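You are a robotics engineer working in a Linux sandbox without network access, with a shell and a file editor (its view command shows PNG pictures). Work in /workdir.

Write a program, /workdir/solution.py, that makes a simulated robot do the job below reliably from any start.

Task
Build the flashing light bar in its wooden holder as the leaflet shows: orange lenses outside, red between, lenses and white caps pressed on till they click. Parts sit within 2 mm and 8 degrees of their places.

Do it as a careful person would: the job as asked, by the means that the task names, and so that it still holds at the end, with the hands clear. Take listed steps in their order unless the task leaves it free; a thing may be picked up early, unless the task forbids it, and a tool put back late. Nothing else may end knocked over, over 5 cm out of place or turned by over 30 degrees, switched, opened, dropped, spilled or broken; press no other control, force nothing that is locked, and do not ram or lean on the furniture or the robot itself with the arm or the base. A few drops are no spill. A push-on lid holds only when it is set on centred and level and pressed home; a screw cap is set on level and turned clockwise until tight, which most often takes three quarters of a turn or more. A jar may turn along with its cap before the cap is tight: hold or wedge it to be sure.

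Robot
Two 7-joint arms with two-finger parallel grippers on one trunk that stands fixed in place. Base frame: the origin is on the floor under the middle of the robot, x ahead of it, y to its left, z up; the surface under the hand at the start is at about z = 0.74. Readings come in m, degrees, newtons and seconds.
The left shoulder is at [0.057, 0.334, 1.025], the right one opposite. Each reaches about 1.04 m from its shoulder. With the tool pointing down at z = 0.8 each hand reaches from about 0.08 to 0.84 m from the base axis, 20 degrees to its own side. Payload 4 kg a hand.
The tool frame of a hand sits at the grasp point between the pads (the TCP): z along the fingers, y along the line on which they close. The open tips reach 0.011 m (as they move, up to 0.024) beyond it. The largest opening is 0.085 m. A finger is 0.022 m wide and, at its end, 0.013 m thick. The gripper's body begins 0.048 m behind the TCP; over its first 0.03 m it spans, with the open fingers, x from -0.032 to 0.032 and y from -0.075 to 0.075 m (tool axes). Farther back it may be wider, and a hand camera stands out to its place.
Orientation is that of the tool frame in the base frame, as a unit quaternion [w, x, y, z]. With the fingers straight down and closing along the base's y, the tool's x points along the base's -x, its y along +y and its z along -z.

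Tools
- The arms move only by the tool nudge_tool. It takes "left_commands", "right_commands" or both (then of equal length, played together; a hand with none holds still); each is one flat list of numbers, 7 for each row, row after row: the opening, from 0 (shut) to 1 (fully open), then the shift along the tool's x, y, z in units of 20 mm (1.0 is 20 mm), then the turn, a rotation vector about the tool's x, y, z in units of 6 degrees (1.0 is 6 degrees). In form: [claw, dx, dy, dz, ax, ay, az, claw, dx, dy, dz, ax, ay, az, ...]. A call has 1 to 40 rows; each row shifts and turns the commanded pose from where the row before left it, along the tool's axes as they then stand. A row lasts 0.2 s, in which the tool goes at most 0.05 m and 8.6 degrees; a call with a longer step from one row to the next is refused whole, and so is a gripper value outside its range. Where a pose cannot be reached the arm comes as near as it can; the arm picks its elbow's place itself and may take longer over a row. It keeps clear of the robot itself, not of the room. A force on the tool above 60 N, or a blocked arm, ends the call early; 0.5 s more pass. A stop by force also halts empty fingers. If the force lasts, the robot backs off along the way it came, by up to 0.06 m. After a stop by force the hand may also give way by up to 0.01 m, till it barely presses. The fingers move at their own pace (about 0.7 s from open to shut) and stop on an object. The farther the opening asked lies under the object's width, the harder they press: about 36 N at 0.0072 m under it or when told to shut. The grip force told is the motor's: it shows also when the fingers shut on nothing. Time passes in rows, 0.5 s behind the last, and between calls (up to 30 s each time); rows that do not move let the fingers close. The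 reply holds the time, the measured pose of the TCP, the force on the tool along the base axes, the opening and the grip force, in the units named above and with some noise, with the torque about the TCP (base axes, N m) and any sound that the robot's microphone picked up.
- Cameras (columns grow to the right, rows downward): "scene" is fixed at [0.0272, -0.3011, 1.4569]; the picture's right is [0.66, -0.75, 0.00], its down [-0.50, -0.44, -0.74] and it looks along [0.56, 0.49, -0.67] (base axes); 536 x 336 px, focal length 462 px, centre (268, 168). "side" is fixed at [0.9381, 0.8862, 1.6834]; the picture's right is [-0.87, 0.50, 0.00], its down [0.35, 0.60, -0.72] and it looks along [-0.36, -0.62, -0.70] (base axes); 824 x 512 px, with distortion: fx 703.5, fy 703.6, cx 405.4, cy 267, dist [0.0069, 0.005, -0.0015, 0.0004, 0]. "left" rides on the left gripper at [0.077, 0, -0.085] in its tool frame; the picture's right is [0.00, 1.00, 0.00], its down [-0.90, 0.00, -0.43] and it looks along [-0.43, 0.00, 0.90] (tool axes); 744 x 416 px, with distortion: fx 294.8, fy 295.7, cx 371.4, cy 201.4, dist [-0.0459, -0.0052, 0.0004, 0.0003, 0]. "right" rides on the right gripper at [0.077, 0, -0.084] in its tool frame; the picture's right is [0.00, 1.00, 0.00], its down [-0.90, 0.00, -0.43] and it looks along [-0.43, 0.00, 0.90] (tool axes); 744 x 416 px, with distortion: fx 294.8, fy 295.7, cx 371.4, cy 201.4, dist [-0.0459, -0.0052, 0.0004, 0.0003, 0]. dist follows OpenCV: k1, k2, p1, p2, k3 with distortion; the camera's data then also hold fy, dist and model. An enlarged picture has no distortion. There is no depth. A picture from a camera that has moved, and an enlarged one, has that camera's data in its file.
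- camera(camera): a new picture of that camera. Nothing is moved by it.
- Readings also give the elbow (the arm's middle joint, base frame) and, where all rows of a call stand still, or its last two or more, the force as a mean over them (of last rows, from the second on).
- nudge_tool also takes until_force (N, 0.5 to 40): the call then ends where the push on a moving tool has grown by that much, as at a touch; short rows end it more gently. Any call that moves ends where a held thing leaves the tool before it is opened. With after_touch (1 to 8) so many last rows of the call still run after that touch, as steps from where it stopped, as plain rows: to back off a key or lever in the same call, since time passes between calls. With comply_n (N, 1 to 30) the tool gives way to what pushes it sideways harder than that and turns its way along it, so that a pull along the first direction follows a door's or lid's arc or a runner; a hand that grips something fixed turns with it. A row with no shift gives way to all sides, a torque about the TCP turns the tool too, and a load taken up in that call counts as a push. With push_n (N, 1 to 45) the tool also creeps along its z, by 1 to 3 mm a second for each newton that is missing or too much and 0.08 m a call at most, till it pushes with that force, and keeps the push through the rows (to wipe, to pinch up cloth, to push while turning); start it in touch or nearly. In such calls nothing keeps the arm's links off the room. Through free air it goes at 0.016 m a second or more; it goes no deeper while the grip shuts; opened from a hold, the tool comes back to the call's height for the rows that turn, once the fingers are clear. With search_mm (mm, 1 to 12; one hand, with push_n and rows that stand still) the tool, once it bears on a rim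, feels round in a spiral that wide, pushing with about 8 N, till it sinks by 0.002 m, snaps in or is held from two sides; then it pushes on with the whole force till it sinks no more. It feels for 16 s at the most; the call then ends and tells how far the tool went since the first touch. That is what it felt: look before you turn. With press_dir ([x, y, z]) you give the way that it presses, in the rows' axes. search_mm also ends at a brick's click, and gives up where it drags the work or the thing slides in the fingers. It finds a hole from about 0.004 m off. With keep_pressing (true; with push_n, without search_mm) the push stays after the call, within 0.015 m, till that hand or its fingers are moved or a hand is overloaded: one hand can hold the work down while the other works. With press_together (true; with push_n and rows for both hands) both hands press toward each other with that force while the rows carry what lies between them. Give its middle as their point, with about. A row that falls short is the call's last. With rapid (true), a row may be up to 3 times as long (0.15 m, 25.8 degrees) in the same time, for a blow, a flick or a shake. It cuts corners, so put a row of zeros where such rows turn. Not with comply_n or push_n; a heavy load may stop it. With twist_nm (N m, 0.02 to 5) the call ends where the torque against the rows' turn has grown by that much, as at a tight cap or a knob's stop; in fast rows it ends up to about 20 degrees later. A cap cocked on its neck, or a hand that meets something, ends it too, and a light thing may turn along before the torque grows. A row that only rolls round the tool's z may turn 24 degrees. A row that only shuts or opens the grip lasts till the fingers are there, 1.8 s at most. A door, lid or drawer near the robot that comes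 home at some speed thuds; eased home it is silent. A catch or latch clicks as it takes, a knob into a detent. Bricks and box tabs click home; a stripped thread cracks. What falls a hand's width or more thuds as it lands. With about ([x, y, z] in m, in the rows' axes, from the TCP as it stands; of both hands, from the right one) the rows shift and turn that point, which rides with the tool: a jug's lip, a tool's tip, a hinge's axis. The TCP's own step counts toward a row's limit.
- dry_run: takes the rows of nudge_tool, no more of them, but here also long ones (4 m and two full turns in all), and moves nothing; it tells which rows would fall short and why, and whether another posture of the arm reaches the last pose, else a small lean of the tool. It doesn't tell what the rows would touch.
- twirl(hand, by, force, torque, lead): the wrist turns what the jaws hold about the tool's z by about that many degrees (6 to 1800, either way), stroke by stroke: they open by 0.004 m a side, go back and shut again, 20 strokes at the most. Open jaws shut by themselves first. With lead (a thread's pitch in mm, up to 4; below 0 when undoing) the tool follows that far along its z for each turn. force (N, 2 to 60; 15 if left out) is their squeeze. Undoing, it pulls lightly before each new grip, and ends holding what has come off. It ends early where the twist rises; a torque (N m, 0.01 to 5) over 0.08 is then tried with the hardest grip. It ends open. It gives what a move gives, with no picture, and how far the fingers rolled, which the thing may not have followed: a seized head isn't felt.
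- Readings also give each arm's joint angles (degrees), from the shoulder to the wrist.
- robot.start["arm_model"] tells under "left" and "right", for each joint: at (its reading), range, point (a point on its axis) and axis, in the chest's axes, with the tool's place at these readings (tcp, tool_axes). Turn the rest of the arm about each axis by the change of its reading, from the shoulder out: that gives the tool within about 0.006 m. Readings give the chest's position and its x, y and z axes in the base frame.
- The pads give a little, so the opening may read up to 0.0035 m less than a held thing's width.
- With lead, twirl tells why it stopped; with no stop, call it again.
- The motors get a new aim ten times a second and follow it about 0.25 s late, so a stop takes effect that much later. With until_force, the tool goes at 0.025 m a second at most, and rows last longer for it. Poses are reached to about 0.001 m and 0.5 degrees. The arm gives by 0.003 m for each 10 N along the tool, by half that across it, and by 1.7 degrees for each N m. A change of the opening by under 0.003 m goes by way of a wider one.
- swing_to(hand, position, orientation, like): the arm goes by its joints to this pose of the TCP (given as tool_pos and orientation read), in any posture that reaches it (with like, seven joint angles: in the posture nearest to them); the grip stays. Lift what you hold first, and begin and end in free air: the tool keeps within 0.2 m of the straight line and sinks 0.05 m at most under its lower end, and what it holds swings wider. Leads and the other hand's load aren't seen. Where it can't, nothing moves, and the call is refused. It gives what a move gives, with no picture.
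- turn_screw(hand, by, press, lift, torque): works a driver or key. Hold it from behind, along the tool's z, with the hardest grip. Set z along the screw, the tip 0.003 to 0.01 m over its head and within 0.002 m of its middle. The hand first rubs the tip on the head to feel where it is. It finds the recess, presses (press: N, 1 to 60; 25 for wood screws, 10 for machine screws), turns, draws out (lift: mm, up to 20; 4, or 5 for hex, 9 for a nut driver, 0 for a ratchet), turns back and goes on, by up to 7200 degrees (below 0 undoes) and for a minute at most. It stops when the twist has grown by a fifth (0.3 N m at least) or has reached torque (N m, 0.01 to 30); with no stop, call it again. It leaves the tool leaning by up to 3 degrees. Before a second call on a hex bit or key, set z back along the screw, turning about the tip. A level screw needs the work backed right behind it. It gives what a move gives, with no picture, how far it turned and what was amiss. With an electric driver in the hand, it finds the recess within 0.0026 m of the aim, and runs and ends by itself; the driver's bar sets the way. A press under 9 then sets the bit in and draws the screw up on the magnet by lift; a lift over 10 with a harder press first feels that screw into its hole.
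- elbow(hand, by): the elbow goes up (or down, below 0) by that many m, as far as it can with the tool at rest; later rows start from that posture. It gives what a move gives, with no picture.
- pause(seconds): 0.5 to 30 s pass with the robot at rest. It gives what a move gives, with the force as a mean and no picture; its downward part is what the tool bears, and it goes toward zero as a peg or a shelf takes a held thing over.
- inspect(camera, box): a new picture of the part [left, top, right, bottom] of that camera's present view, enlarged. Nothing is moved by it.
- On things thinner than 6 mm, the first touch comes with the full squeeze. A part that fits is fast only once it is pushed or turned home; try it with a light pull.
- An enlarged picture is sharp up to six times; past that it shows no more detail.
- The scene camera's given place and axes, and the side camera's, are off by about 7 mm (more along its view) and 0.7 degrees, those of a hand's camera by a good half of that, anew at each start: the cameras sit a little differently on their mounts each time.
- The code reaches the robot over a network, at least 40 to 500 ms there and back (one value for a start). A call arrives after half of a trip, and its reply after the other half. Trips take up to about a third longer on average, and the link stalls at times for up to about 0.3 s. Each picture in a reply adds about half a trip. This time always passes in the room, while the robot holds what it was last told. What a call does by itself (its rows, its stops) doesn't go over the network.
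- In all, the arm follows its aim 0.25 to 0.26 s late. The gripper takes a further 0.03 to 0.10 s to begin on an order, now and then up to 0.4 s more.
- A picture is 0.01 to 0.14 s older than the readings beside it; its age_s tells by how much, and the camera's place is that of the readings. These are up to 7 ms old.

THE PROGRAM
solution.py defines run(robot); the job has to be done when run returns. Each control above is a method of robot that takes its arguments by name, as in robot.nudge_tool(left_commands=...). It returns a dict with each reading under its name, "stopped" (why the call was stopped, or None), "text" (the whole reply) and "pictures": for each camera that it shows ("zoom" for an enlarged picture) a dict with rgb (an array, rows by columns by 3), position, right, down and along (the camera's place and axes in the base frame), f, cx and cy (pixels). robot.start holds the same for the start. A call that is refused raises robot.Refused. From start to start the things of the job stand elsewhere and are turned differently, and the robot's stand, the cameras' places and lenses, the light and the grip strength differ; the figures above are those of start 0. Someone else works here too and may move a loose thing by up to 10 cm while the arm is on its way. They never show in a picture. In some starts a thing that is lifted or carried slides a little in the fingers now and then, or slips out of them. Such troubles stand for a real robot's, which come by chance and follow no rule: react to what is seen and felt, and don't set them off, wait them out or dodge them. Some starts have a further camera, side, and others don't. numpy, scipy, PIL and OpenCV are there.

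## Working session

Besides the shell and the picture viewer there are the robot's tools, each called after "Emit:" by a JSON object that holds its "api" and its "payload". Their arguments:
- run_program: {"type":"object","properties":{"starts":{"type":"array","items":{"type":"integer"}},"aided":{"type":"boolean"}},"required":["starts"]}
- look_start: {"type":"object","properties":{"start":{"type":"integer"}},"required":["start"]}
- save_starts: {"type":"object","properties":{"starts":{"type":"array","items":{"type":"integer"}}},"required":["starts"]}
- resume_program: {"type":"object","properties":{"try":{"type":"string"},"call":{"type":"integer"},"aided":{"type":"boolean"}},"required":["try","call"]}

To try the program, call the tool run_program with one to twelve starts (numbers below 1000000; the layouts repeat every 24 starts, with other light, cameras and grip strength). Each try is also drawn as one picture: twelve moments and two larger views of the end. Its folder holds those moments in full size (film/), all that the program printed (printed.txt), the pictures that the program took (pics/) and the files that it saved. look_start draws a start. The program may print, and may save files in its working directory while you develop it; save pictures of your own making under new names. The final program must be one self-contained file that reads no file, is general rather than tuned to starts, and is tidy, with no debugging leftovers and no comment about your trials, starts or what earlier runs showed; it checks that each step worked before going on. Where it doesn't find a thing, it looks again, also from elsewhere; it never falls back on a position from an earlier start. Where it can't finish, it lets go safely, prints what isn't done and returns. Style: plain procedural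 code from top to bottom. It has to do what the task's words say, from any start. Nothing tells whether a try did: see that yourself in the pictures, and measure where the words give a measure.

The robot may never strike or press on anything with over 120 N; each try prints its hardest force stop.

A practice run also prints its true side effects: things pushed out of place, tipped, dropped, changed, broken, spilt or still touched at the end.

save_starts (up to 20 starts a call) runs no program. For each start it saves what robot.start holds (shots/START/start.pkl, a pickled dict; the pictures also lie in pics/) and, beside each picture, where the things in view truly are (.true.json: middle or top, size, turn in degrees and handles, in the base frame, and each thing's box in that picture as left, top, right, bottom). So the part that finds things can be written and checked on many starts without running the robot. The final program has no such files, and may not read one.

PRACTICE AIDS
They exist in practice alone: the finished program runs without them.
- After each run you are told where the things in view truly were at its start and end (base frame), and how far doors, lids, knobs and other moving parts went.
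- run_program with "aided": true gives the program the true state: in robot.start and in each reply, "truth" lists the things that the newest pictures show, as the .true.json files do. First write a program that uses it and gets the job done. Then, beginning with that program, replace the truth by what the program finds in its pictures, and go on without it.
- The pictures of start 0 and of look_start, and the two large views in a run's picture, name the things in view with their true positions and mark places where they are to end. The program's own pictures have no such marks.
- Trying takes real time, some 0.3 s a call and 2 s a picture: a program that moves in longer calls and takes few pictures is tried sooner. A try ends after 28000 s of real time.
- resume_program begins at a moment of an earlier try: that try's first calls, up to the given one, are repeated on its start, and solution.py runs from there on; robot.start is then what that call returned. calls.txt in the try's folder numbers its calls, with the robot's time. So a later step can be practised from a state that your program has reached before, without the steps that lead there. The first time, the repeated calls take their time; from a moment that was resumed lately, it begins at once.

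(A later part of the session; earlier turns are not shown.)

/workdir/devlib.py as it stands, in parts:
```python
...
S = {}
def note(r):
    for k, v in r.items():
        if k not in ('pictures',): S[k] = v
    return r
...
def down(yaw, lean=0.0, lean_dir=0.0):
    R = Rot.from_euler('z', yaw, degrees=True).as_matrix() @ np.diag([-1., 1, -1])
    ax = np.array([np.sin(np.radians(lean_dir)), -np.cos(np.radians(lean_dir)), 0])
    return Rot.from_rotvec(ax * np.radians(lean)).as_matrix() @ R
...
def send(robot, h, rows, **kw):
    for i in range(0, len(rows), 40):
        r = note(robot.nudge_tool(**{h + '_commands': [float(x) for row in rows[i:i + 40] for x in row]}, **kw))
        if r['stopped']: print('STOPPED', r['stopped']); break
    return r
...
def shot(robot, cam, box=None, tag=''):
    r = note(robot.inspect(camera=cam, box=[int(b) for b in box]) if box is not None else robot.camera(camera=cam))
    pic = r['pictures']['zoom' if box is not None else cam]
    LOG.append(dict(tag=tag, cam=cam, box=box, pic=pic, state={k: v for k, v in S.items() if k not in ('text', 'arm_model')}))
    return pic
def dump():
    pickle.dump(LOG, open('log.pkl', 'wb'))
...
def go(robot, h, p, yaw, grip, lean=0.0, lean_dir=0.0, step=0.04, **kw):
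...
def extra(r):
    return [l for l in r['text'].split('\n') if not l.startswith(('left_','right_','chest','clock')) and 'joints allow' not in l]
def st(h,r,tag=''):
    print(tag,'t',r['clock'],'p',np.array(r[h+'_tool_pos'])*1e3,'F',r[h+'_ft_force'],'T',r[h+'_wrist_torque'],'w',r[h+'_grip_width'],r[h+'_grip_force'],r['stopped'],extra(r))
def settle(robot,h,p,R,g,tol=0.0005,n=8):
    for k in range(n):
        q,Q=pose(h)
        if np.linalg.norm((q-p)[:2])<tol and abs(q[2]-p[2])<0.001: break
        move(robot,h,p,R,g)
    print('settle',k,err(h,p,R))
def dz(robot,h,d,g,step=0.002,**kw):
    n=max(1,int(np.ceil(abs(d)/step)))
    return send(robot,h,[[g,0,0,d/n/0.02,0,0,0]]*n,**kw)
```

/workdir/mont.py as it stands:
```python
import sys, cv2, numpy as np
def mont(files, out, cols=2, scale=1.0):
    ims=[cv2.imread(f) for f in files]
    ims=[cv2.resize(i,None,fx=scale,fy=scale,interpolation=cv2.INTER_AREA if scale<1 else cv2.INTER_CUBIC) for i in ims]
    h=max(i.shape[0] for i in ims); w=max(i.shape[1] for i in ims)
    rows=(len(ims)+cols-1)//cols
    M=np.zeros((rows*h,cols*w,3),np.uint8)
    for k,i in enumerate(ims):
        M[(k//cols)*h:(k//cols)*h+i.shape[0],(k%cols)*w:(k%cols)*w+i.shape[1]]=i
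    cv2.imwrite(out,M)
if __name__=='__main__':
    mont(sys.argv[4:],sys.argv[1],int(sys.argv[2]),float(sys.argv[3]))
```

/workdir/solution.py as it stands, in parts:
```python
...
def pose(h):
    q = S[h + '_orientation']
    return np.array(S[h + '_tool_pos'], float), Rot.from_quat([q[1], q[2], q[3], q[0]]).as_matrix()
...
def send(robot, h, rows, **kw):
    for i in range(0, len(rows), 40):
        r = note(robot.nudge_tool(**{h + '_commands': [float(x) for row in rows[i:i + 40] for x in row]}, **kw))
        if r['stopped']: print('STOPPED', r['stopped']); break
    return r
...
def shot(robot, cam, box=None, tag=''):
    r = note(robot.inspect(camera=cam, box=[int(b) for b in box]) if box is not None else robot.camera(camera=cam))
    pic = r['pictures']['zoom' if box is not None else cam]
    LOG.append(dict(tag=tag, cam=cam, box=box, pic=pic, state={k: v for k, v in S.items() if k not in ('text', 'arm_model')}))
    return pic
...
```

View /workdir/tmp/a.png

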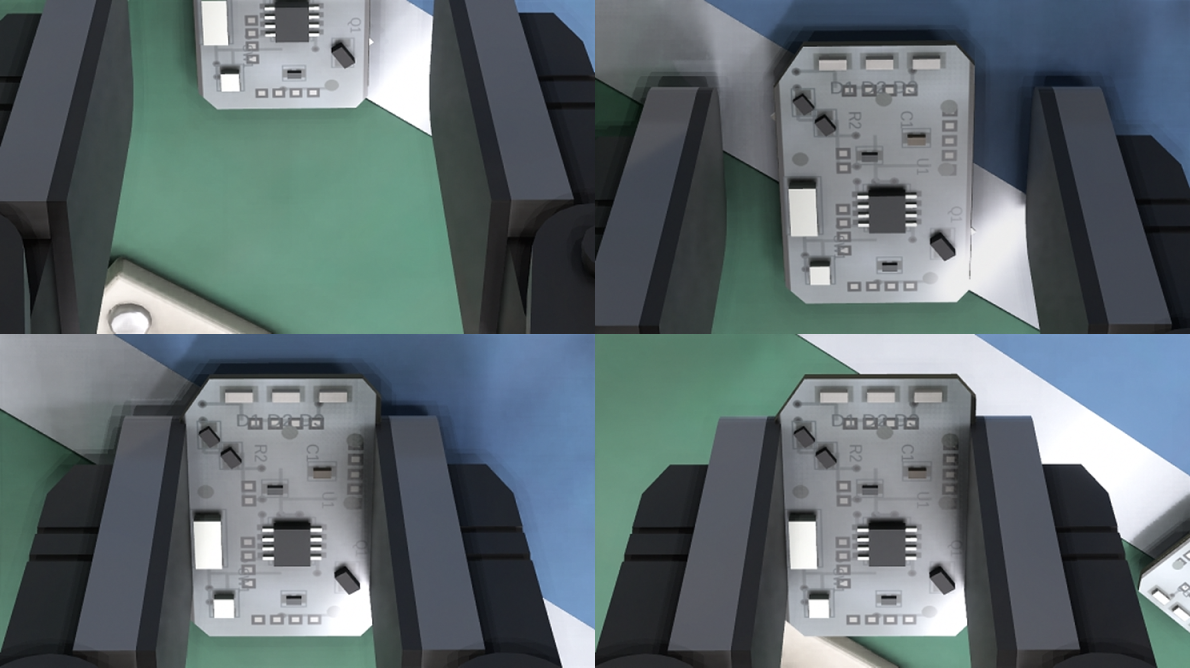

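```bash
cd /workdir; python3 - <<'EOF'
s=open('devlib.py').read()
s=s.replace("if r['stopped']: print('STOPPED', r['stopped']); break","if r['stopped']: break")
s=s.replace("r['stopped'],extra(r))","[e[:150] for e in extra(r)], {k:v for k,v in r.items() if not k.startswith(('left','right','chest','clock','text','truth','pictures','stopped'))})")
open('devlib.py','w').write(s)
EOF
cat > e6.py <<'EOF'
def tr(r,name):
    print('   truth',[(t['centre'],t['yaw'],t['tilt']) for t in r.get('truth',[]) if name in t['name']])
def run(robot):
    note(robot.start); h='left'
    go(robot,'right',[0.42,-0.38,1.0],0,1)
    C=np.array([0.57455,0.0553])
    g=0.4
    F=np.array([0.5786,0.3103]); yaw=126
    go(robot,h,[*F,0.81],yaw,g); go(robot,h,[*F,0.768],yaw,g,step=0.01)
    settle(robot,h,np.array([*F,0.7655]),down(yaw),g)
    r=send(robot,h,[[0.15,0,0,0,0,0,0]]); st(h,r,'close'); g=0.15
    r=dz(robot,h,-0.05,g,step=0.02)
    P=C+[0,0.024]
    go(robot,h,[*P,0.815],90,g); go(robot,h,[*P,0.789],90,g,step=0.01)
    settle(robot,h,np.array([*P,0.789]),down(90),g)
    shot(robot,h,[270,180,474,294])
    r=dz(robot,h,0.014,g,until_force=4); st(h,r,'flasher down')
    shot(robot,h,[270,180,474,294])
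    r=send(robot,h,[[0.33,0,0,0,0,0,0]]); st(h,r,'open')
    r=dz(robot,h,-0.05,0.33,step=0.02); shot(robot,h,[270,100,474,214]); tr(S,'flasher')
    # cover
    g=0.8; F=np.array([0.6736,0.0643]); yaw=83
    go(robot,h,[*F,0.82],yaw,g); go(robot,h,[*F,0.765],yaw,g,step=0.01)
    settle(robot,h,np.array([*F,0.764]),down(yaw),g)
    r=send(robot,h,[[0.5,0,0,0,0,0,0]]); st(h,r,'close'); g=0.5
    r=dz(robot,h,-0.05,g,step=0.02)
    shot(robot,h,tag='coverhand')
    go(robot,h,[*C,0.815],90,g); go(robot,h,[*C,0.795],90,g,step=0.01)
    settle(robot,h,np.array([*C,0.795]),down(90),g)
    shot(robot,h)
    r=dz(robot,h,0.022,g,until_force=5); st(h,r,'cover down')
    if S[h+'_tool_pos'][2]>0.779:
        r=send(robot,h,[[g,0,0,0,0,0,0]]*3,push_n=12,search_mm=3); st(h,r,'search'); print(r['text'][-400:])
    shot(robot,h); tr(S,'cover')
    r=send(robot,h,[[0.75,0,0,0,0,0,0]]); st(h,r,'open')
    r=dz(robot,h,-0.05,0.75,step=0.02)
    # cap
    g=0.3; F=np.array([0.5186,0.2553]); yaw=20
    go(robot,h,[*F,0.82],yaw,g); go(robot,h,[*F,0.77],yaw,g,step=0.01)
    settle(robot,h,np.array([*F,0.768]),down(yaw),g)
    r=send(robot,h,[[0.05,0,0,0,0,0,0]]); st(h,r,'close'); g=0.05
    r=dz(robot,h,-0.06,g,step=0.02)
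    P=C+[0,0.104]
    go(robot,h,[*P,0.825],90,g); go(robot,h,[*P,0.81],90,g,step=0.01)
    settle(robot,h,np.array([*P,0.809]),down(90),g)
    shot(robot,h,[290,190,454,282])
    r=dz(robot,h,0.02,g,until_force=4); st(h,r,'cap down')
    shot(robot,h,[290,190,454,282]); tr(S,'cap')
    for n in (8,14,20,28):
        r=send(robot,h,[[g,0,0,0,0,0,0]]*4,push_n=n); st(h,r,f'push {n}')
    shot(robot,h,[290,190,454,282]); tr(S,'cap')
    r=send(robot,h,[[0.3,0,0,0,0,0,0]]); st(h,r,'open')
    r=dz(robot,h,-0.05,0.3,step=0.02)
    # lens
    g=0.62; F=np.array([0.4356,0.0063]); yaw=90
    go(robot,h,[*F,0.84],yaw,g); go(robot,h,[*F,0.77],yaw,g,step=0.01)
    settle(robot,h,np.array([*F,0.767]),down(yaw),g)
    r=send(robot,h,[[0.35,0,0,0,0,0,0]]); st(h,r,'close'); g=0.35
    r=dz(robot,h,-0.06,g,step=0.02)
    P=C+[0,-0.024]
    go(robot,h,[*P,0.825],90,g); go(robot,h,[*P,0.80],90,g,step=0.01)
    settle(robot,h,np.array([*P,0.80]),down(90),g)
    shot(robot,h,[250,170,494,306])
    r=dz(robot,h,0.02,g,until_force=4); st(h,r,'lens down')
    shot(robot,h,[250,170,494,306]); tr(S,'red lens')
    for n in (8,14,20,28):
        r=send(robot,h,[[g,0,0,0,0,0,0]]*4,push_n=n); st(h,r,f'push {n}')
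    shot(robot,h,[250,170,494,306]); tr(S,'red lens')
    r=send(robot,h,[[0.6,0,0,0,0,0,0]]); st(h,r,'open')
    r=dz(robot,h,-0.05,0.6,step=0.02)
    dump()
EOF
cat devlib.py e6.py > solution.py
```

```text
(no output)
```

Emit:
{"api": "run_program", "payload": {"starts": [0], "aided": true}}

```text
start 0: the program ran to its end; ended at 123 s after 88 calls; force stops 0; side effects: none; picture: runs/009_start0/film.png
truly, at the start (base frame, m): flasher unit middle [0.513, -0.011, 0.743], turned 75.0 degrees; flasher unit middle [0.511, 0.308, 0.743], turned 83.0 degrees; flasher unit middle [0.579, 0.31, 0.743], turned -54.0 degrees; flasher unit middle [0.689, 0.218, 0.743], turned -155.0 degrees; black front cover middle [0.674, 0.064, 0.748], turned 83.0 degrees; white post cap middle [0.519, 0.255, 0.747], turned -63.0 degrees; white post cap middle [0.552, 0.267, 0.747], turned -91.0 degrees; orange lens middle [0.461, -0.085, 0.75], turned -69.0 degrees; red lens middle [0.436, 0.006, 0.75], turned -78.0 degrees; red lens middle [0.638, -0.157, 0.75], turned -104.0 degrees; orange lens middle [0.541, -0.137, 0.75], turned -85.0 degrees; teal round cell middle [0.55, 0.395, 0.751], turned -90.0 degrees; spacer sleeve middle [0.63, 0.358, 0.756], turned -90.0 degrees; teal round cell middle [0.5, 0.395, 0.751], turned -90.0 degrees; spacer sleeve middle [0.63, 0.405, 0.756], turned -90.0 degrees; red signal lamp middle [0.44, 0.41, 0.752], turned -89.0 degrees
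truly, at the end (base frame, m): flasher unit middle [0.513, -0.011, 0.743], turned 75.0 degrees; flasher unit middle [0.511, 0.308, 0.743], turned 83.0 degrees; flasher unit middle [0.575, 0.079, 0.757], turned -90.0 degrees; flasher unit middle [0.689, 0.218, 0.743], turned -155.0 degrees; black front cover middle [0.576, 0.056, 0.762], turned 90.0 degrees; white post cap middle [0.576, 0.158, 0.777], turned 11.0 degrees; white post cap middle [0.552, 0.267, 0.747], turned -91.0 degrees; orange lens middle [0.461, -0.085, 0.75], turned -69.0 degrees; red lens middle [0.576, 0.032, 0.776], turned -78.0 degrees; red lens middle [0.638, -0.157, 0.75], turned -104.0 degrees; orange lens middle [0.541, -0.137, 0.75], turned -85.0 degrees; grey back plate middle [0.576, 0.055, 0.763], turned -90.0 degrees; yellow t-shirt middle [0.529, -0.375, 0.778]; leaflet middle [0.894, 0.085, 0.873], turned -105.0 degrees; grey basket middle [0.62, -0.38, 0.77], turned -90.0 degrees; spacer sleeve middle [0.63, 0.358, 0.756], turned -90.0 degrees
-0.0002], [0.0, 1.0, 0.0001], [0.0002, -0.0001, 1.0]]
   truth [([0.574, 0.055, 0.762], 90.0, 0)]
open t 70.1 p [573.6  54.1 777.1] F [-0.6, -0.4, -0.4] T [0.02, 0.02, 0.01] w 0.0642 0.1 [] {}
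settle 1 (array([-0.3, -0.2,  0.2]), array([0.1858, 0.2654, 0.1487]))
close t 77.6 p [518.4 255.  768.2] F [-0.2, -0.3, -0.6] T [0.0, 0.0, 0.01] w 0.0147 32.5 [] {}
settle 5 (array([0.15, 0.2 , 0.  ]), array([-0.2431,  0.081 , -0.1621]))
cap down t 88.3 p [575.4 161.  806.1] F [-0.1, -1.2, 0.0] T [-0.01, 0.01, 0.01] w 0.0147 32.3 ["stopped in row 4 (left hand): the force on the tool changed by as much as was asked; the commanded pose now lies on the row's line, as far along as th"] {}
   truth [([0.575, 0.162, 0.785], 7.0, 0), ([0.552, 0.267, 0.747], -91.0, 0)]
push 8 t 90.1 p [575.9 159.3 805.5] F [-1.9, 0.1, 7.6] T [0.03, 0.07, 0.0] w 0.0147 32.7 [] {}
push 14 t 91.5 p [575.5 157.5 798.4] F [1.1, -2.1, 3.0] T [0.05, -0.01, -0.01] w 0.0147 32.6 ['heard: snap'] {'heard': 'snap'}
push 20 t 93.0 p [575.7 157.4 797.2] F [-5.0, 0.1, 19.6] T [0.05, 0.13, 0.01] w 0.0147 32.5 [] {}
push 28 t 94.4 p [575.9 157.2 793.9] F [-7.5, 1.4, 28.5] T [0.06, 0.29, -0.01] w 0.0147 31.8 [] {}
   truth [([0.576, 0.159, 0.777], 12.0, 0), ([0.552, 0.267, 0.747], -91.0, 0)]
open t 96.5 p [575.4 157.2 794.1] F [0.1, -0.4, -0.2] T [0.01, -0.01, -0.04] w 0.0262 0.1 [] {}
settle 4 (array([-0.2, -0.1,  0.7]), array([ 0.081 , -0.081 ,  0.1621]))
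close t 107.1 p [436.4   6.8 767.8] F [0.5, -0.1, 0.2] T [0.02, 0.0, 0.02] w 0.0391 35.1 [] {}
settle 1 (array([ 0.15,  0.1 , -0.4 ]), array([ 0.    ,  0.162 , -0.4049]))
lens down t 114.0 p [575.1  32.8 792.7] F [0.4, 0.4, 0.7] T [0.01, 0.0, -0.01] w 0.0391 35.0 ["stopped in row 7 (left hand): the force on the tool changed by as much as was asked; the commanded pose now lies on the row's line, as far along as th"] {}
   truth [([0.575, 0.033, 0.776], -78.0, 1), ([0.638, -0.157, 0.75], -104.0, 0)]
push 8 t 115.7 p [575.6  32.5 792.6] F [-2.6, 0.9, 7.1] T [0.04, 0.11, 0.01] w 0.0391 35.0 [] {}
push 14 t 117.1 p [576.   32.2 792.4] F [-2.1, 2.3, 13.6] T [0.07, 0.17, -0.01] w 0.0391 35.5 [] {}
push 20 t 118.6 p [576.1  32.1 792.4] F [-4.7, 2.7, 20.0] T [0.12, 0.26, 0.0] w 0.0391 35.3 [] {}
push 28 t 120.0 p [576.3  31.8 792.3] F [-8.0, 4.8, 27.5] T [0.19, 0.36, -0.04] w 0.0391 35.7 [] {}
   truth [([0.576, 0.032, 0.775], -78.0, 1), ([0.638, -0.157, 0.75], -104.0, 0)]
open t 121.7 p [576.3  32.  791.6] F [0.3, 0.4, 0.0] T [0.0, 0.01, -0.01] w 0.0519 0.1 [] {}
```

```bash
cd /workdir; R=$(ls -d runs/* | tail -1); cat $R/printed.txt | cut -c1-300 | head -24;  python3 mont.py tmp/a.png 3 0.66 $(ls $R/pics/*.png | grep -v 000_)
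```

```text
settle 7 (array([-0.5,  0.5,  0.2]), array([ 0.    ,  0.    , -0.0013]))
close t 16.6 p [578.1 310.9 765.7] F [0.3, 0.1, -0.3] T [0.0, -0.01, 0.04] w 0.021 35.4 [] {}
settle 2 (array([-0.05,  0.3 , -0.4 ]), array([ 0.   ,  0.162, -0.081]))
flasher down t 26.5 p [574.2  79.2 779.8] F [0.2, 0.8, 0.8] T [0.01, 0.04, -0.02] w 0.021 35.0 ["stopped in row 7 (left hand): the force on the tool changed by as much as was asked; the commanded pose now lies on the row's line, as far along as th"] {}
open t 27.8 p [574.3  79.2 779.7] F [-0.1, 0.3, 0.7] T [-0.01, -0.03, 0.02] w 0.0286 0.0 [] {}
   truth [([0.513, -0.011, 0.743], 75.0, 0), ([0.511, 0.308, 0.743], 83.0, 0), ([0.574, 0.079, 0.757], -90.0, 0), ([0.689, 0.218, 0.743], -155.0, 0)]
settle 7 (array([ 0.2, -0.1,  0.1]), array([ 0.1618, -0.0099,  0.1052]))
close t 42.3 p [674.1  64.6 764.4] F [-0.4, 0.7, 2.0] T [-0.08, 0.03, -0.02] w 0.0519 31.6 [] {}
settle 2 (array([-0.35, -0.3 , -0.3 ]), array([-0.    , -0.1621, -0.1621]))
cover down t 50.4 p [573.   55.2 785.2] F [0.9, -0.6, 2.1] T [-0.18, 0.01, 0.07] w 0.0519 31.9 ["stopped in row 8 (left hand): the force on the tool changed by as much as was asked; the commanded pose now lies on the row's line, as far along as th"] {}
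search t 68.4 p [573.5  54.  777.2] F [10.2, -3.9, 4.0] T [0.02, -0.16, 0.14] w 0.0519 31.4 ['the left tool went since the first touch: [-0.0003, -0.002, -0.0012]'] {'the left tool went since the first touch': [-0.0003, -0.002, -0.0012]}
t_grip_width: 0.085
right_grip_force: 0.1
right_joint angles: [-44.7, 15.3, -45.8, 102.6, 11.9, 67.0, 175.2]
right_elbow: [0.1306, -0.4104, 1.4319]
left joints allow a turn about the tool's z of: [150.0, -270.0]
the left tool went since the first touch: [-0.0003, -0.002, -0.0012]
chest position: [0.0001, -0.0001, 1.0249]
chest axes: [[1.0, 0.0, -0.0002], [0.0, 1.0, 0.0001], [0.0002, -0.0001, 1.0]]
   truth [([0.574, 0.055, 0.762], 90.0, 0)]
open t 70.1 p [573.6  54.1 777.1] F [-0.6, -0.4, -0.4] T [0.02, 0.02, 0.01] w 0.0642 0.1 [] {}
settle 1 (array([-0.3, -0.2,  0.2]), array([0.1858, 0.2654, 0.1487]))
close t 77.6 p [518.4 255.  768.2] F [-0.2, -0.3, -0.6] T [0.0, 0.0, 0.01] w 0.0147 32.5 [] {}
settle 5 (array([0.15, 0.2 , 0.  ]), array([-0.2431,  0.081 , -0.1621]))
```

View /workdir/tmp/a.png

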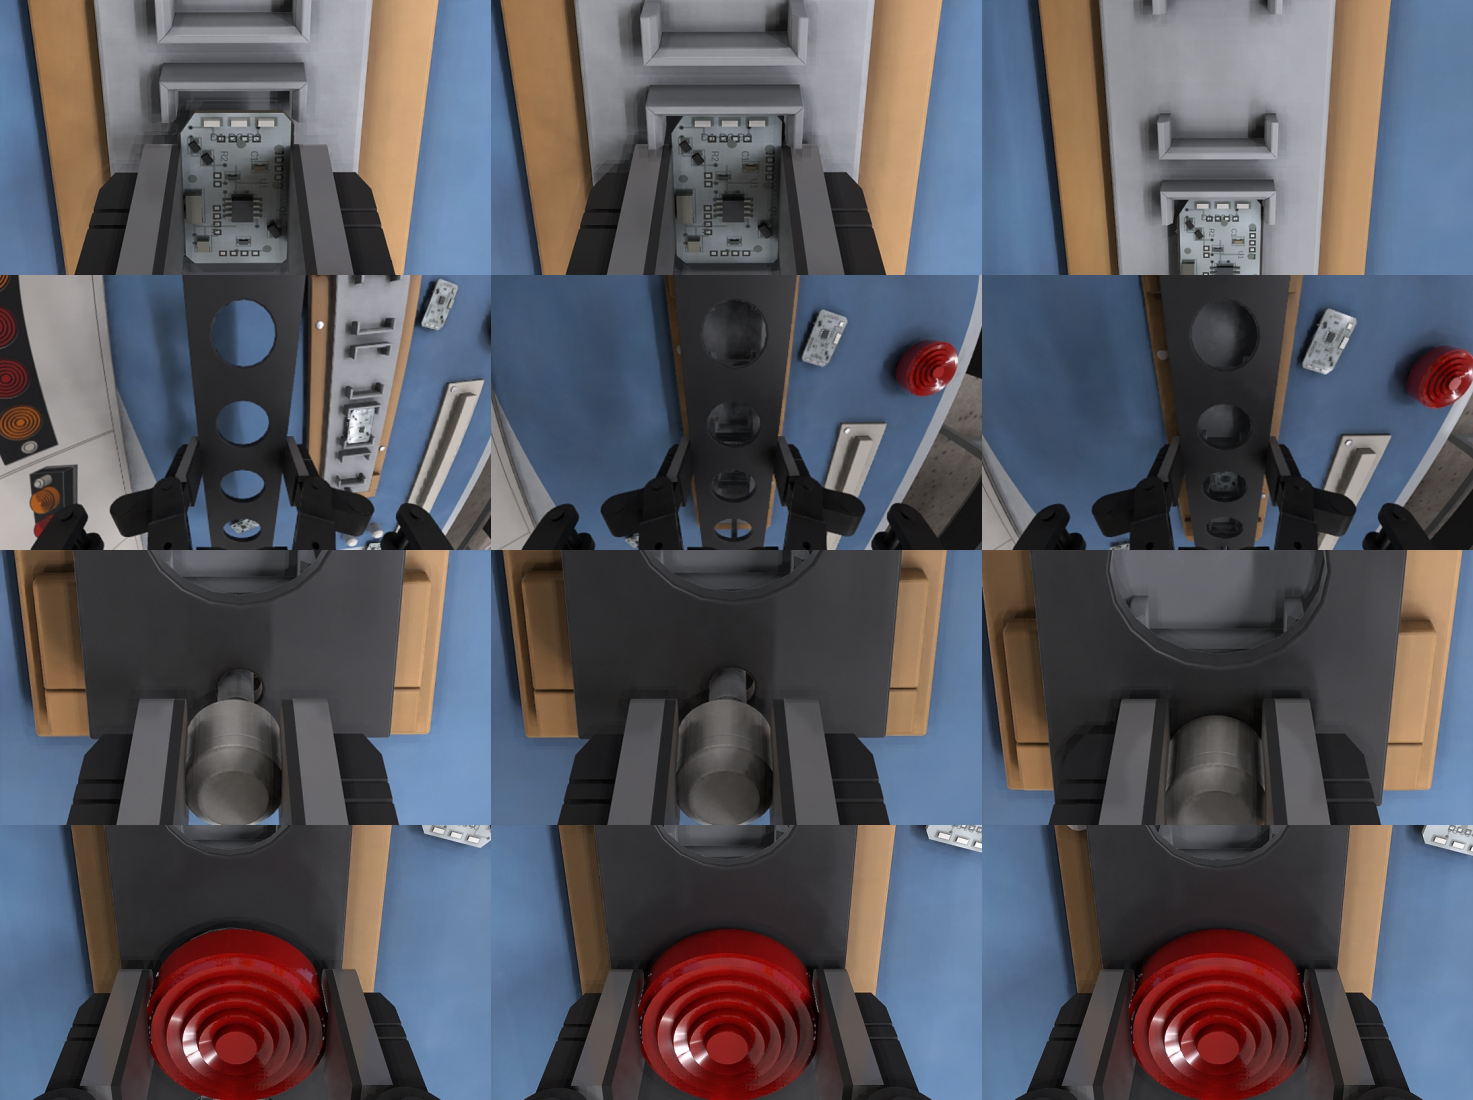

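```bash
cd /workdir; tail -12 runs/009_start0/calls.txt; cat > e7.py <<'EOF'
def tr(r,name):
    print('   truth',[(t['centre'],t['yaw'],t['tilt']) for t in r.get('truth',[]) if name in t['name']])
def run(robot):
    note(robot.start); h='left'; g=0.35
    for n in (20,30,36,42,45):
        r=send(robot,h,[[g,0,0,0,0,0,0]]*4,push_n=n); st(h,r,f'push {n}')
        if 'heard' in r: break
    shot(robot,h,[250,170,494,306]); tr(S,'red lens')
    r=dz(robot,h,-0.006,g,step=0.001,until_force=6); st(h,r,'pull')
    shot(robot,h,[250,170,494,306]); tr(S,'red lens'); tr(S,'cover'); tr(S,'plate')
    dump()
EOF
cat devlib.py e7.py > solution.py
```

```text
77 111.0 s nudge_tool
78 111.9 s nudge_tool
79 112.0 s inspect
80 114.0 s nudge_tool
81 114.2 s inspect
82 115.7 s nudge_tool
83 117.1 s nudge_tool
84 118.6 s nudge_tool
85 120.0 s nudge_tool
86 120.2 s inspect
87 121.7 s nudge_tool
88 123.0 s nudge_tool
```

Emit:
{"api": "resume_program", "payload": {"try": "009_start0", "call": 81, "aided": true}}

```text
start 0: the program ran to its end; ended at 102 s after 8 calls; force stops 0; side effects: bar lens2 is still touched; picture: runs/010_start0/film.png
truly, at the start (base frame, m): flasher unit middle [0.513, -0.011, 0.743], turned 75.0 degrees; flasher unit middle [0.511, 0.308, 0.743], turned 83.0 degrees; flasher unit middle [0.579, 0.31, 0.743], turned -54.0 degrees; flasher unit middle [0.689, 0.218, 0.743], turned -155.0 degrees; black front cover middle [0.674, 0.064, 0.748], turned 83.0 degrees; white post cap middle [0.519, 0.255, 0.747], turned -63.0 degrees; white post cap middle [0.552, 0.267, 0.747], turned -91.0 degrees; orange lens middle [0.461, -0.085, 0.75], turned -69.0 degrees; red lens middle [0.436, 0.006, 0.75], turned -78.0 degrees;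 red lens middle [0.638, -0.157, 0.75], turned -104.0 degrees; orange lens middle [0.541, -0.137, 0.75], turned -85.0 degrees; teal round cell middle [0.55, 0.395, 0.751], turned -90.0 degrees; spacer sleeve middle [0.63, 0.358, 0.756], turned -90.0 degrees; teal round cell middle [0.5, 0.395, 0.751], turned -90.0 degrees; spacer sleeve middle [0.63, 0.405, 0.756], turned -90.0 degrees; red signal lamp middle [0.44, 0.41, 0.752], turned -89.0 degrees
truly, at the end (base frame, m): flasher unit middle [0.513, -0.011, 0.743], turned 75.0 degrees; flasher unit middle [0.511, 0.308, 0.743], turned 83.0 degrees; flasher unit middle [0.575, 0.078, 0.757], turned -90.0 degrees; flasher unit middle [0.689, 0.218, 0.743], turned -155.0 degrees; black front cover middle [0.576, 0.054, 0.762], turned 90.0 degrees; white post cap middle [0.585, 0.151, 0.777], turned 8.0 degrees; white post cap middle [0.552, 0.267, 0.747], turned -91.0 degrees; orange lens middle [0.461, -0.085, 0.75], turned -69.0 degrees; red lens middle [0.586, 0.029, 0.78], turned -81.0 degrees; red lens middle [0.638, -0.157, 0.75], turned -104.0 degrees; orange lens middle [0.541, -0.137, 0.75], turned -85.0 degrees; grey back plate middle [0.576, 0.054, 0.763], turned -90.0 degrees; yellow t-shirt middle [0.529, -0.375, 0.778]; leaflet middle [0.894, 0.085, 0.873], turned -105.0 degrees; grey basket middle [0.62, -0.38, 0.77], turned -90.0 degrees; spacer sleeve middle [0.63, 0.358, 0.756], turned -90.0 degrees
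push 20 t 95.2 p [584.6  31.2 801.8] F [-4.5, 1.6, 18.1] T [0.05, -0.02, 0.04] w 0.0384 35.5 [] {}
push 30 t 96.6 p [585.   29.9 799.5] F [-5.6, 3.6, 28.8] T [-0.12, -0.01, -0.01] w 0.0389 35.3 [] {}
push 36 t 98.1 p [586.   28.9 793.4] F [-2.9, 1.6, 28.5] T [0.13, -0.01, 0.04] w 0.0383 35.3 [] {}
push 42 t 99.5 p [586.3  28.7 792.9] F [-7.6, 3.0, 41.3] T [0.21, 0.64, -0.04] w 0.0383 35.4 [] {}
push 45 t 101.0 p [586.2  28.5 792.7] F [-7.4, 3.3, 44.8] T [0.3, 0.71, -0.04] w 0.0383 34.8 [] {}
   truth [([0.587, 0.029, 0.779], -81.0, 2), ([0.638, -0.157, 0.75], -104.0, 0)]
pull t 102.2 p [586.   28.9 793.1] F [-1.0, -0.1, 3.8] T [0.04, 0.0, 0.01] w 0.0383 34.4 ["stopped in row 2 (left hand): the force on the tool changed by as much as was asked; the commanded pose now lies on the row's line, as far along as th"] {}
   truth [([0.586, 0.029, 0.78], -81.0, 2), ([0.638, -0.157, 0.75], -104.0, 0)]
   truth [([0.576, 0.054, 0.762], 90.0, 0)]
   truth [([0.576, 0.054, 0.763], -90.0, 0)]
```

```bash
cd /workdir; mkdir -p src
cat > src/10_base.py <<'EOF'
"""Builds the flashing light bar: flasher boards, front cover, post caps, lenses."""
import cv2
import numpy as np
from scipy.ndimage import gaussian_filter1d, map_coordinates
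from scipy.optimize import least_squares
from scipy.spatial.transform import Rotation

MM = 0.001
UP = np.array([0.0, 0.0, 1.0])
TABLE = 0.74
SIDE = {"left": 1, "right": -1}
FULL_OPENING = 85 * MM
REACH = 0.718                  # shoulder to wrist, with the elbow still a little bent
YAW_RANGE = (-20, 280)         # of the left hand; the right one's is its mirror image

arms = {}                      # what is known of each arm: aim, camera mount, its view of the work
now = {}                       # the newest readings


class Trouble(Exception):
    """A step did not work as planned."""


# ---------------------------------------------------------------- frames

def turn(axis, degrees):
    return Rotation.from_rotvec(np.radians(degrees) * np.asarray(axis, float)).as_matrix()


def heading(degrees):
    return np.array([np.cos(np.radians(degrees)), np.sin(np.radians(degrees)), 0.0])


def bearing(vector):
    return np.degrees(np.arctan2(vector[1], vector[0]))


def wrap(degrees):
    return (degrees + 180) % 360 - 180


def frame(position, axes=np.eye(3)):
    pose = np.eye(4)
    pose[:3, :3], pose[:3, 3] = axes, position
    return pose


def shifted(pose, shift):
    return frame(pose[:3, 3] + shift, pose[:3, :3])


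def nudged(pose, change):
    """The pose moved by six numbers along and about its own axes (m, radians)."""
    return pose @ frame(change[:3], Rotation.from_rotvec(change[3:6]).as_matrix())


def apply(pose, points):
    return np.asarray(points) @ pose[:3, :3].T + pose[:3, 3]


def angle_between(a, b):
    return np.degrees(Rotation.from_matrix(a[:3, :3].T @ b[:3, :3]).magnitude())


def tilt_of(pose):
    return np.degrees(np.arccos(np.clip(pose[2, 2], -1, 1)))


def fingers_down(yaw):
    """Tool axes with the fingers down; the camera then looks along the heading yaw."""
    return turn(UP, yaw) @ np.diag([-1.0, 1.0, -1.0])


def leaning(axes, degrees, toward):
    """The axes turned so that the fingers point that far toward a heading."""
    return turn(np.cross(heading(toward), UP), degrees) @ axes


# ---------------------------------------------------------------- the arms

def note(reply):
    now.pop("heard", None)
    now.update(reply)
    return reply


def tool_pose(hand):
    w, x, y, z = now[hand + "_orientation"]
    return frame(now[hand + "_tool_pos"], Rotation.from_quat([x, y, z, w]).as_matrix())


def opening(hand):
    return now[hand + "_grip_width"]


def tip_reach(width):
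    """How far the finger tips stand beyond the TCP at an opening."""
    return np.interp(width / MM, [0, 21, 34, 48, 64, 85], [24.2, 24.2, 23.2, 21.2, 17.8, 11]) * MM


def set_up_arms(robot):
    note(robot.start)
    chest = frame(now["chest position"], np.array(now["chest axes"]).T)
    for hand in SIDE:
        model = robot.start["arm_model"][hand]
        picture = robot.start["pictures"][hand]
        arms[hand] = {
            "shoulder": apply(chest, model["point"][1]),
            "length": np.linalg.norm(np.subtract(model["tcp"], model["point"][5])),
            "aim": tool_pose(hand), "doubt": 1.0, "width": FULL_OPENING,
            "yaw": bearing(-tool_pose(hand)[:3, 0]),
            "lens": picture, "fix": np.zeros(6),
            "mount": np.linalg.inv(tool_pose(hand)) @ make_view(picture)["pose"],
        }


def stretch(hand, pose):
    wrist = pose[:3, 3] - pose[:3, 2] * arms[hand]["length"]
    return np.linalg.norm(wrist - arms[hand]["shoulder"])


def wrist_yaw(hand, pose):
    """The pose's yaw, counted along the way that this wrist can turn."""
    level = np.cross(pose[:3, 1], UP) if abs(pose[2, 1]) < abs(pose[2, 0]) else -pose[:3, 0]
    low = sum(YAW_RANGE) / 2 - 180
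    return SIDE[hand] * ((SIDE[hand] * bearing(level) - low) % 360 + low)


def can_reach(hand, pose):
    return (stretch(hand, pose) < REACH
            and YAW_RANGE[0] <= SIDE[hand] * wrist_yaw(hand, pose) <= YAW_RANGE[1])


def path(hand, start, goal, step):
    """Poses from start to goal; the wrist turns the way that it can."""
    yaws = wrist_yaw(hand, start), wrist_yaw(hand, goal)
    leans = [Rotation.from_matrix(pose[:3, :3] @ fingers_down(yaw).T).as_rotvec()
             for pose, yaw in zip((start, goal), yaws)]
    swing = abs(yaws[1] - yaws[0]) + np.degrees(np.linalg.norm(leans[1] - leans[0]))
    count = int(max(np.linalg.norm(goal[:3, 3] - start[:3, 3]) / step, swing / 8.3) - 1e-6) + 1
    return [frame(start[:3, 3] + (goal[:3, 3] - start[:3, 3]) * t,
                  Rotation.from_rotvec(leans[0] + (leans[1] - leans[0]) * t).as_matrix()
                  @ fingers_down(yaws[0] + (yaws[1] - yaws[0]) * t))
            for t in np.arange(1, count + 1) / count]


def play(robot, hand, poses, **options):
    """Sends the poses as rows and keeps track of where the arm is aimed."""
    arm = arms[hand]
    for first in range(0, len(poses), 40):
        batch, rows, last = poses[first:first + 40], [], arm["aim"]
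        for pose in batch:
            change = np.linalg.inv(last) @ pose
            spin = Rotation.from_matrix(change[:3, :3]).as_rotvec(degrees=True)
            rows += [arm["width"] / FULL_OPENING, *(change[:3, 3] / 0.02), *(spin / 6)]
            last = pose
        reply = note(robot.nudge_tool(**{hand + "_commands": [float(v) for v in rows]}, **options))
        here = tool_pose(hand)
        miss = here[:3, 3] - last[:3, 3]
        if "push_n" in options or (reply["stopped"] and len(options)):
            way = last[:3, 2] if "push_n" in options else last[:3, 3] - arm["aim"][:3, 3]
            way = way / np.linalg.norm(way)
            arm["aim"] = shifted(last, way * (miss @ way))
        else:
            arm["aim"] = last
        if np.linalg.norm(here[:3, 3] - arm["aim"][:3, 3]) > 8 * MM or angle_between(here, last) > 2:
            arm["aim"], arm["doubt"] = here, 1.0
        if reply["stopped"]:
            break
    return reply


def move(robot, hand, *goals, step=40 * MM, **options):
    poses = [arms[hand]["aim"]]
    for goal in goals:
        poses += path(hand, poses[-1], goal, step)
    return play(robot, hand, poses[1:], **options)


def set_fingers(robot, hand, width):
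    arms[hand]["width"] = float(np.clip(width, 0, FULL_OPENING))
    return play(robot, hand, [arms[hand]["aim"]])


# ---------------------------------------------------------------- cameras

def make_view(picture, fix=np.zeros(6)):
    axes = np.stack([picture["right"], picture["down"], picture["along"]], axis=1)
    given = frame(picture["position"], Rotation.from_matrix(axes).as_matrix())
    return dict(picture, given=given, pose=nudged(given, fix))


def project(view, points, pose=None):
    """Pixel places (column, row) of points in the base frame."""
    pose = view["pose"] if pose is None else pose
    local = (np.asarray(points) - pose[:3, 3]) @ pose[:3, :3]
    depth = np.maximum(local[..., 2], 1e-3)
    x, y = local[..., 0] / depth, local[..., 1] / depth
    if "dist" in view:
        k1, k2, p1, p2, k3 = view["dist"]
        r2 = np.minimum(x * x + y * y, 3.0)
        k = 1 + r2 * (k1 + r2 * (k2 + r2 * k3))
        x, y = (x * k + 2 * p1 * x * y + p2 * (r2 + 2 * x * x),
                y * k + 2 * p2 * x * y + p1 * (r2 + 2 * y * y))
    return np.stack([view["f"] * x + view["cx"] - 0.5,
                     view.get("fy", view["f"]) * y + view["cy"] - 0.5], axis=-1)


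def look(robot, hand, points=None, margin=10):
    """A picture of the hand's camera, enlarged on the points if any are given."""
    arm = arms[hand]
    if points is None:
        picture = note(robot.camera(camera=hand))["pictures"][hand]
    else:
        pixels = project(arm["lens"], points, nudged(tool_pose(hand) @ arm["mount"], arm["fix"]))
        size = np.array(arm["lens"]["rgb"].shape[1::-1])
        span = size * np.clip(max((np.ptp(pixels, axis=0) + 2 * margin) / size), 1 / 6, 0.85)
        corner = np.clip((pixels.min(0) + pixels.max(0) - span) / 2, 0, size - span)
        box = [int(v) for v in (*corner, *(corner + span))]
        picture = note(robot.inspect(camera=hand, box=box))["pictures"]["zoom"]
    return dict(make_view(picture, arm["fix"]), tool=tool_pose(hand), opening=opening(hand))


def viewpoint(hand, target, yaw, distance, lean=0):
    """A tool pose from which the camera sees the target clear of the fingers."""
    toward = bearing(target - arms[hand]["shoulder"])
    for degrees in range(lean, 60, 2):
        axes = leaning(fingers_down(yaw), degrees, toward)
        sight = arms[hand]["mount"][:3, 3] + distance * np.array([-0.26, 0, 0.966])
        pose = frame(target - axes @ sight, axes)
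        if stretch(hand, pose) < REACH:
            break
    return pose


def box_corners(pose, *half):
    signs = np.array([[x, y, z] for x in (-1, 1) for y in (-1, 1) for z in (-1, 1)])
    return apply(pose, signs * np.array(half) * MM)

EOF
cat > collect.py <<'EOF'
import pickle
LOG=[]
def keep(v,tag,h,**kw):
    v=dict(v); v['rgb']=cv2.imencode('.png',v['rgb'])[1]
    LOG.append(dict(v=v,tag=tag,h=h,truth=now.get('truth'),**kw)); return v
def run(robot):
    set_up_arms(robot)
    T=robot.start['truth']
    lamp=[t for t in T if t['name']=='grey back plate']
    if lamp: c=np.array(lamp[0]['centre'])
    else: c=np.array([t for t in T if t['name']=='red signal lamp'][0]['centre'])+[0.135,-0.355,0]
    c[2]=0.75; print('plate',c)
    P=frame(c,turn(UP,-90))
    for h in ('right','left'):
        sg=SIDE[h]; o='right' if h=='left' else 'left'
        move(robot,o,frame([0.38,-sg*0.42,1.02],fingers_down(-sg*20)))
        for yaw,d,lean in ((0,0.24,0),(-10,0.19,28),(90,0.25,0),(130,0.2,0)):
            r=move(robot,h,viewpoint(h,c,sg*yaw,d,lean)); note(robot.pause(seconds=0.5))
            print(h,yaw,(tool_pose(h)[:3,3]-arms[h]['aim'][:3,3])*1e3,now[h+'_joint angles'],r['stopped'])
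            keep(look(robot,h,box_corners(P,130,42,5)),'cal',h,c=c)
            if yaw==90: keep(look(robot,h,box_corners(tool_pose(h),12,52,12),5),'fingers',h)
    for dx,dy in ((0.1,-0.14),(-0.1,-0.14),(-0.1,0.19),(0.1,0.19)):
        t=c+[dx,dy,-0.01]
        r=move(robot,h,viewpoint(h,t,0,0.3)); 
        keep(look(robot,h,box_corners(frame(t),115,180,0),0),'survey',h,t=t)
    for t in T:
        p=np.array(t['centre'])
        if t['name']=='flasher unit' or (t['name']=='white post cap' and p[0]<c[0]+0.03):
            for yaw in ((0,70) if t['tilt']>0 or p[2]>0.75 else (20,)):
                g=viewpoint(h,p,yaw,0.19); move(robot,h,g)
                keep(look(robot,h,box_corners(frame(p),35,35,5),0),t['name'],h,t=t)
    pickle.dump(LOG,open('log.pkl','wb'))
EOF
cat src/10_base.py collect.py > solution.py
```

```text
(no output)
```

Emit:
{"api": "run_program", "payload": {"starts": [1,5], "aided": true}}

```text
start 1: the program ran to its end; ended at 60 s after 44 calls; force stops 0; side effects: none; picture: runs/011_start1/film.png
truly, at the start (base frame, m): flasher unit middle [0.539, 0.255, 0.743], turned 26.0 degrees; flasher unit middle [0.851, 0.136, 0.743], turned -32.0 degrees; flasher unit middle [0.523, 0.209, 0.743], turned 5.0 degrees; flasher unit middle [0.52, -0.007, 0.743], turned 136.0 degrees; black front cover middle [0.826, -0.095, 0.748], turned -82.0 degrees; white post cap middle [0.738, 0.08, 0.747], turned -61.0 degrees; white post cap middle [0.757, 0.12, 0.747], turned -129.0 degrees; orange lens middle [0.558, -0.186, 0.75], turned -96.0 degrees; red lens middle [0.573, -0.122, 0.75], turned 62.0 degrees; red lens middle [0.705, -0.209, 0.75], turned -86.0 degrees; orange lens middle [0.551, -0.266, 0.75], turned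 -79.0 degrees; red signal lamp middle [0.54, 0.31, 0.752], turned -89.0 degrees; grey back plate middle [0.675, -0.045, 0.763], turned -90.0 degrees; yellow t-shirt middle [0.629, -0.475, 0.778]; teal round cell middle [0.6, 0.295, 0.751], turned -90.0 degrees; green signal lamp middle [0.54, 0.36, 0.752], turned -85.0 degrees
truly, at the end (base frame, m): flasher unit middle [0.539, 0.255, 0.743], turned 26.0 degrees; flasher unit middle [0.851, 0.136, 0.743], turned -32.0 degrees; flasher unit middle [0.523, 0.209, 0.743], turned 5.0 degrees; flasher unit middle [0.52, -0.007, 0.743], turned 136.0 degrees; black front cover middle [0.826, -0.095, 0.748], turned -82.0 degrees; white post cap middle [0.738, 0.08, 0.747], turned -61.0 degrees; white post cap middle [0.757, 0.12, 0.747], turned -129.0 degrees; orange lens middle [0.558, -0.186, 0.75], turned -96.0 degrees; red lens middle [0.573, -0.122, 0.75], turned 62.0 degrees; red lens middle [0.705, -0.209, 0.75], turned -86.0 degrees; orange lens middle [0.551, -0.266, 0.75], turned -79.0 degrees; grey back plate middle [0.675, -0.045, 0.763], turned -90.0 degrees; teal round cell middle [0.6, 0.295, 0.751], turned -90.0 degrees; red signal lamp middle [0.54, 0.31, 0.752], turned -89.0 degrees; teal round cell middle [0.65, 0.295, 0.751], turned -90.0 degrees; spacer sleeve middle [0.73, 0.258, 0.756], turned -90.0 degrees
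plate [ 0.675 -0.045  0.75 ]
right 0 [0.27010406 1.4479701  0.4120299 ] [16.3, 67.9, -46.1, 26.5, 42.0, 92.7, 144.8] None
right -10 [-0.4815311  -0.43305001  0.49763802] [-0.8, 50.1, -43.2, 90.7, 65.1, 33.2, 115.8] None
right 90 [-0.4520299  -0.07010406 -0.3479701 ] [15.9, 61.4, -31.1, 35.7, 27.1, 86.9, 56.5] None
right 130 [-0.54103882  0.28620179  0.5520299 ] [15.1, 59.8, -25.9, 47.5, 22.9, 76.7, 15.7] None
left 0 [-0.26278248 -0.81774471 -0.42876719] [24.9, 64.1, -26.4, 30.1, 24.2, 82.5, 141.9] None
left -10 [-0.71831134  0.152467    1.4141474 ] [17.6, 48.7, -23.0, 80.9, 35.0, 28.3, 133.6] None
left 90 [-0.41276528 -0.43876472  0.4711239 ] [28.6, 61.1, -7.3, 31.7, 6.4, 83.2, 57.6] None
left 130 [-0.3158436  -0.36459523  0.        ] [30.2, 65.8, -1.5, 29.5, 1.3, 84.6, 19.1] None

start 5: the program ran to its end; ended at 57 s after 50 calls; force stops 0; side effects: none; picture: runs/011_start5/film.png
truly, at the start (base frame, m): flasher unit middle [0.423, 0.167, 0.743], turned 149.0 degrees; flasher unit middle [0.477, 0.281, 0.752], turned 136.0 degrees; flasher unit middle [0.47, 0.097, 0.745], turned -167.0 degrees; flasher unit middle [0.689, 0.197, 0.743], turned 119.0 degrees; black front cover middle [0.669, 0.039, 0.748], turned -94.0 degrees; white post cap middle [0.562, 0.299, 0.747], turned 172.0 degrees; white post cap middle [0.707, 0.269, 0.747], turned -107.0 degrees; orange lens middle [0.484, -0.046, 0.75], turned -85.0 degrees; red lens middle [0.436, 0.046, 0.75], turned -91.0 degrees; red lens middle [0.589, -0.101, 0.75], turned 146.0 degrees; orange lens middle [0.427, -0.064, 0.75], turned -87.0 degrees; teal round cell middle [0.501, 0.445, 0.751], turned -90.0 degrees; teal round cell middle [0.55, 0.445, 0.751], turned -90.0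 degrees; red signal lamp middle [0.44, 0.46, 0.752], turned -89.0 degrees; spacer sleeve middle [0.63, 0.408, 0.756], turned -90.0 degrees; spacer sleeve middle [0.63, 0.455, 0.756], turned -90.0 degrees
truly, at the end (base frame, m): flasher unit middle [0.423, 0.167, 0.743], turned 149.0 degrees; flasher unit middle [0.477, 0.281, 0.752], turned 136.0 degrees; flasher unit middle [0.47, 0.097, 0.745], turned -167.0 degrees; flasher unit middle [0.689, 0.197, 0.743], turned 119.0 degrees; black front cover middle [0.669, 0.039, 0.748], turned -94.0 degrees; white post cap middle [0.562, 0.299, 0.747], turned 172.0 degrees; white post cap middle [0.707, 0.269, 0.747], turned -107.0 degrees; orange lens middle [0.484, -0.046, 0.75], turned -85.0 degrees; red lens middle [0.436, 0.046, 0.75], turned -91.0 degrees; red lens middle [0.589, -0.101, 0.75], turned 146.0 degrees; orange lens middle [0.427, -0.064, 0.75], turned -87.0 degrees; spacer sleeve middle [0.63, 0.408, 0.756], turned -90.0 degrees; teal round cell middle [0.55, 0.445, 0.751], turned -90.0 degrees; spacer sleeve middle [0.63, 0.455, 0.756], turned -90.0 degrees; black thumb nut middle [0.705, 0.402, 0.747], turned -90.0 degrees; teal round cell middle [0.501, 0.445, 0.751], turned -90.0 degrees
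plate [0.575 0.105 0.75 ]
right 0 [ 1.11022302e-13 -8.30797569e-01 -3.37569202e-01] [32.5, 64.5, -31.5, 30.3, 28.0, 89.0, 132.3] None
right -10 [ 0.17794393  0.83854252 -0.28598377] [16.9, 47.9, -37.1, 91.2, 58.6, 29.7, 105.1] None
right 90 [-0.43079757  0.7         0.2024308 ] [32.2, 59.5, -25.0, 38.3, 21.3, 85.1, 42.8] None
right 130 [ 0.10344905 -0.92202626  0.9024308 ] [33.1, 57.4, -17.3, 50.3, 14.9, 74.1, 3.4] None
left 0 [-0.73044837  1.7         3.41163045] [50.2, 52.3, 59.0, 72.4, -43.9, 78.3, -173.8] None
left -10 [-0.16405627 -0.40721013  0.84213712] [49.5, 35.4, 38.7, 116.0, -78.5, 22.7, -120.2] None
left 90 [0.1 0.1 0.2] [66.2, 73.1, 100.1, 101.1, -85.7, 88.5, -175.0] None
left 130 [0.  0.  0.1] [66.2, 73.1, 100.1, 101.1, -85.7, 88.5, -175.0] None
```

```bash
cd /workdir; R=$(ls -d runs/* | tail -1); python3 mont.py tmp/a.png 4 0.5 $(ls $R/pics/*.png | grep -v 000_)
```

```text
(no output)
```

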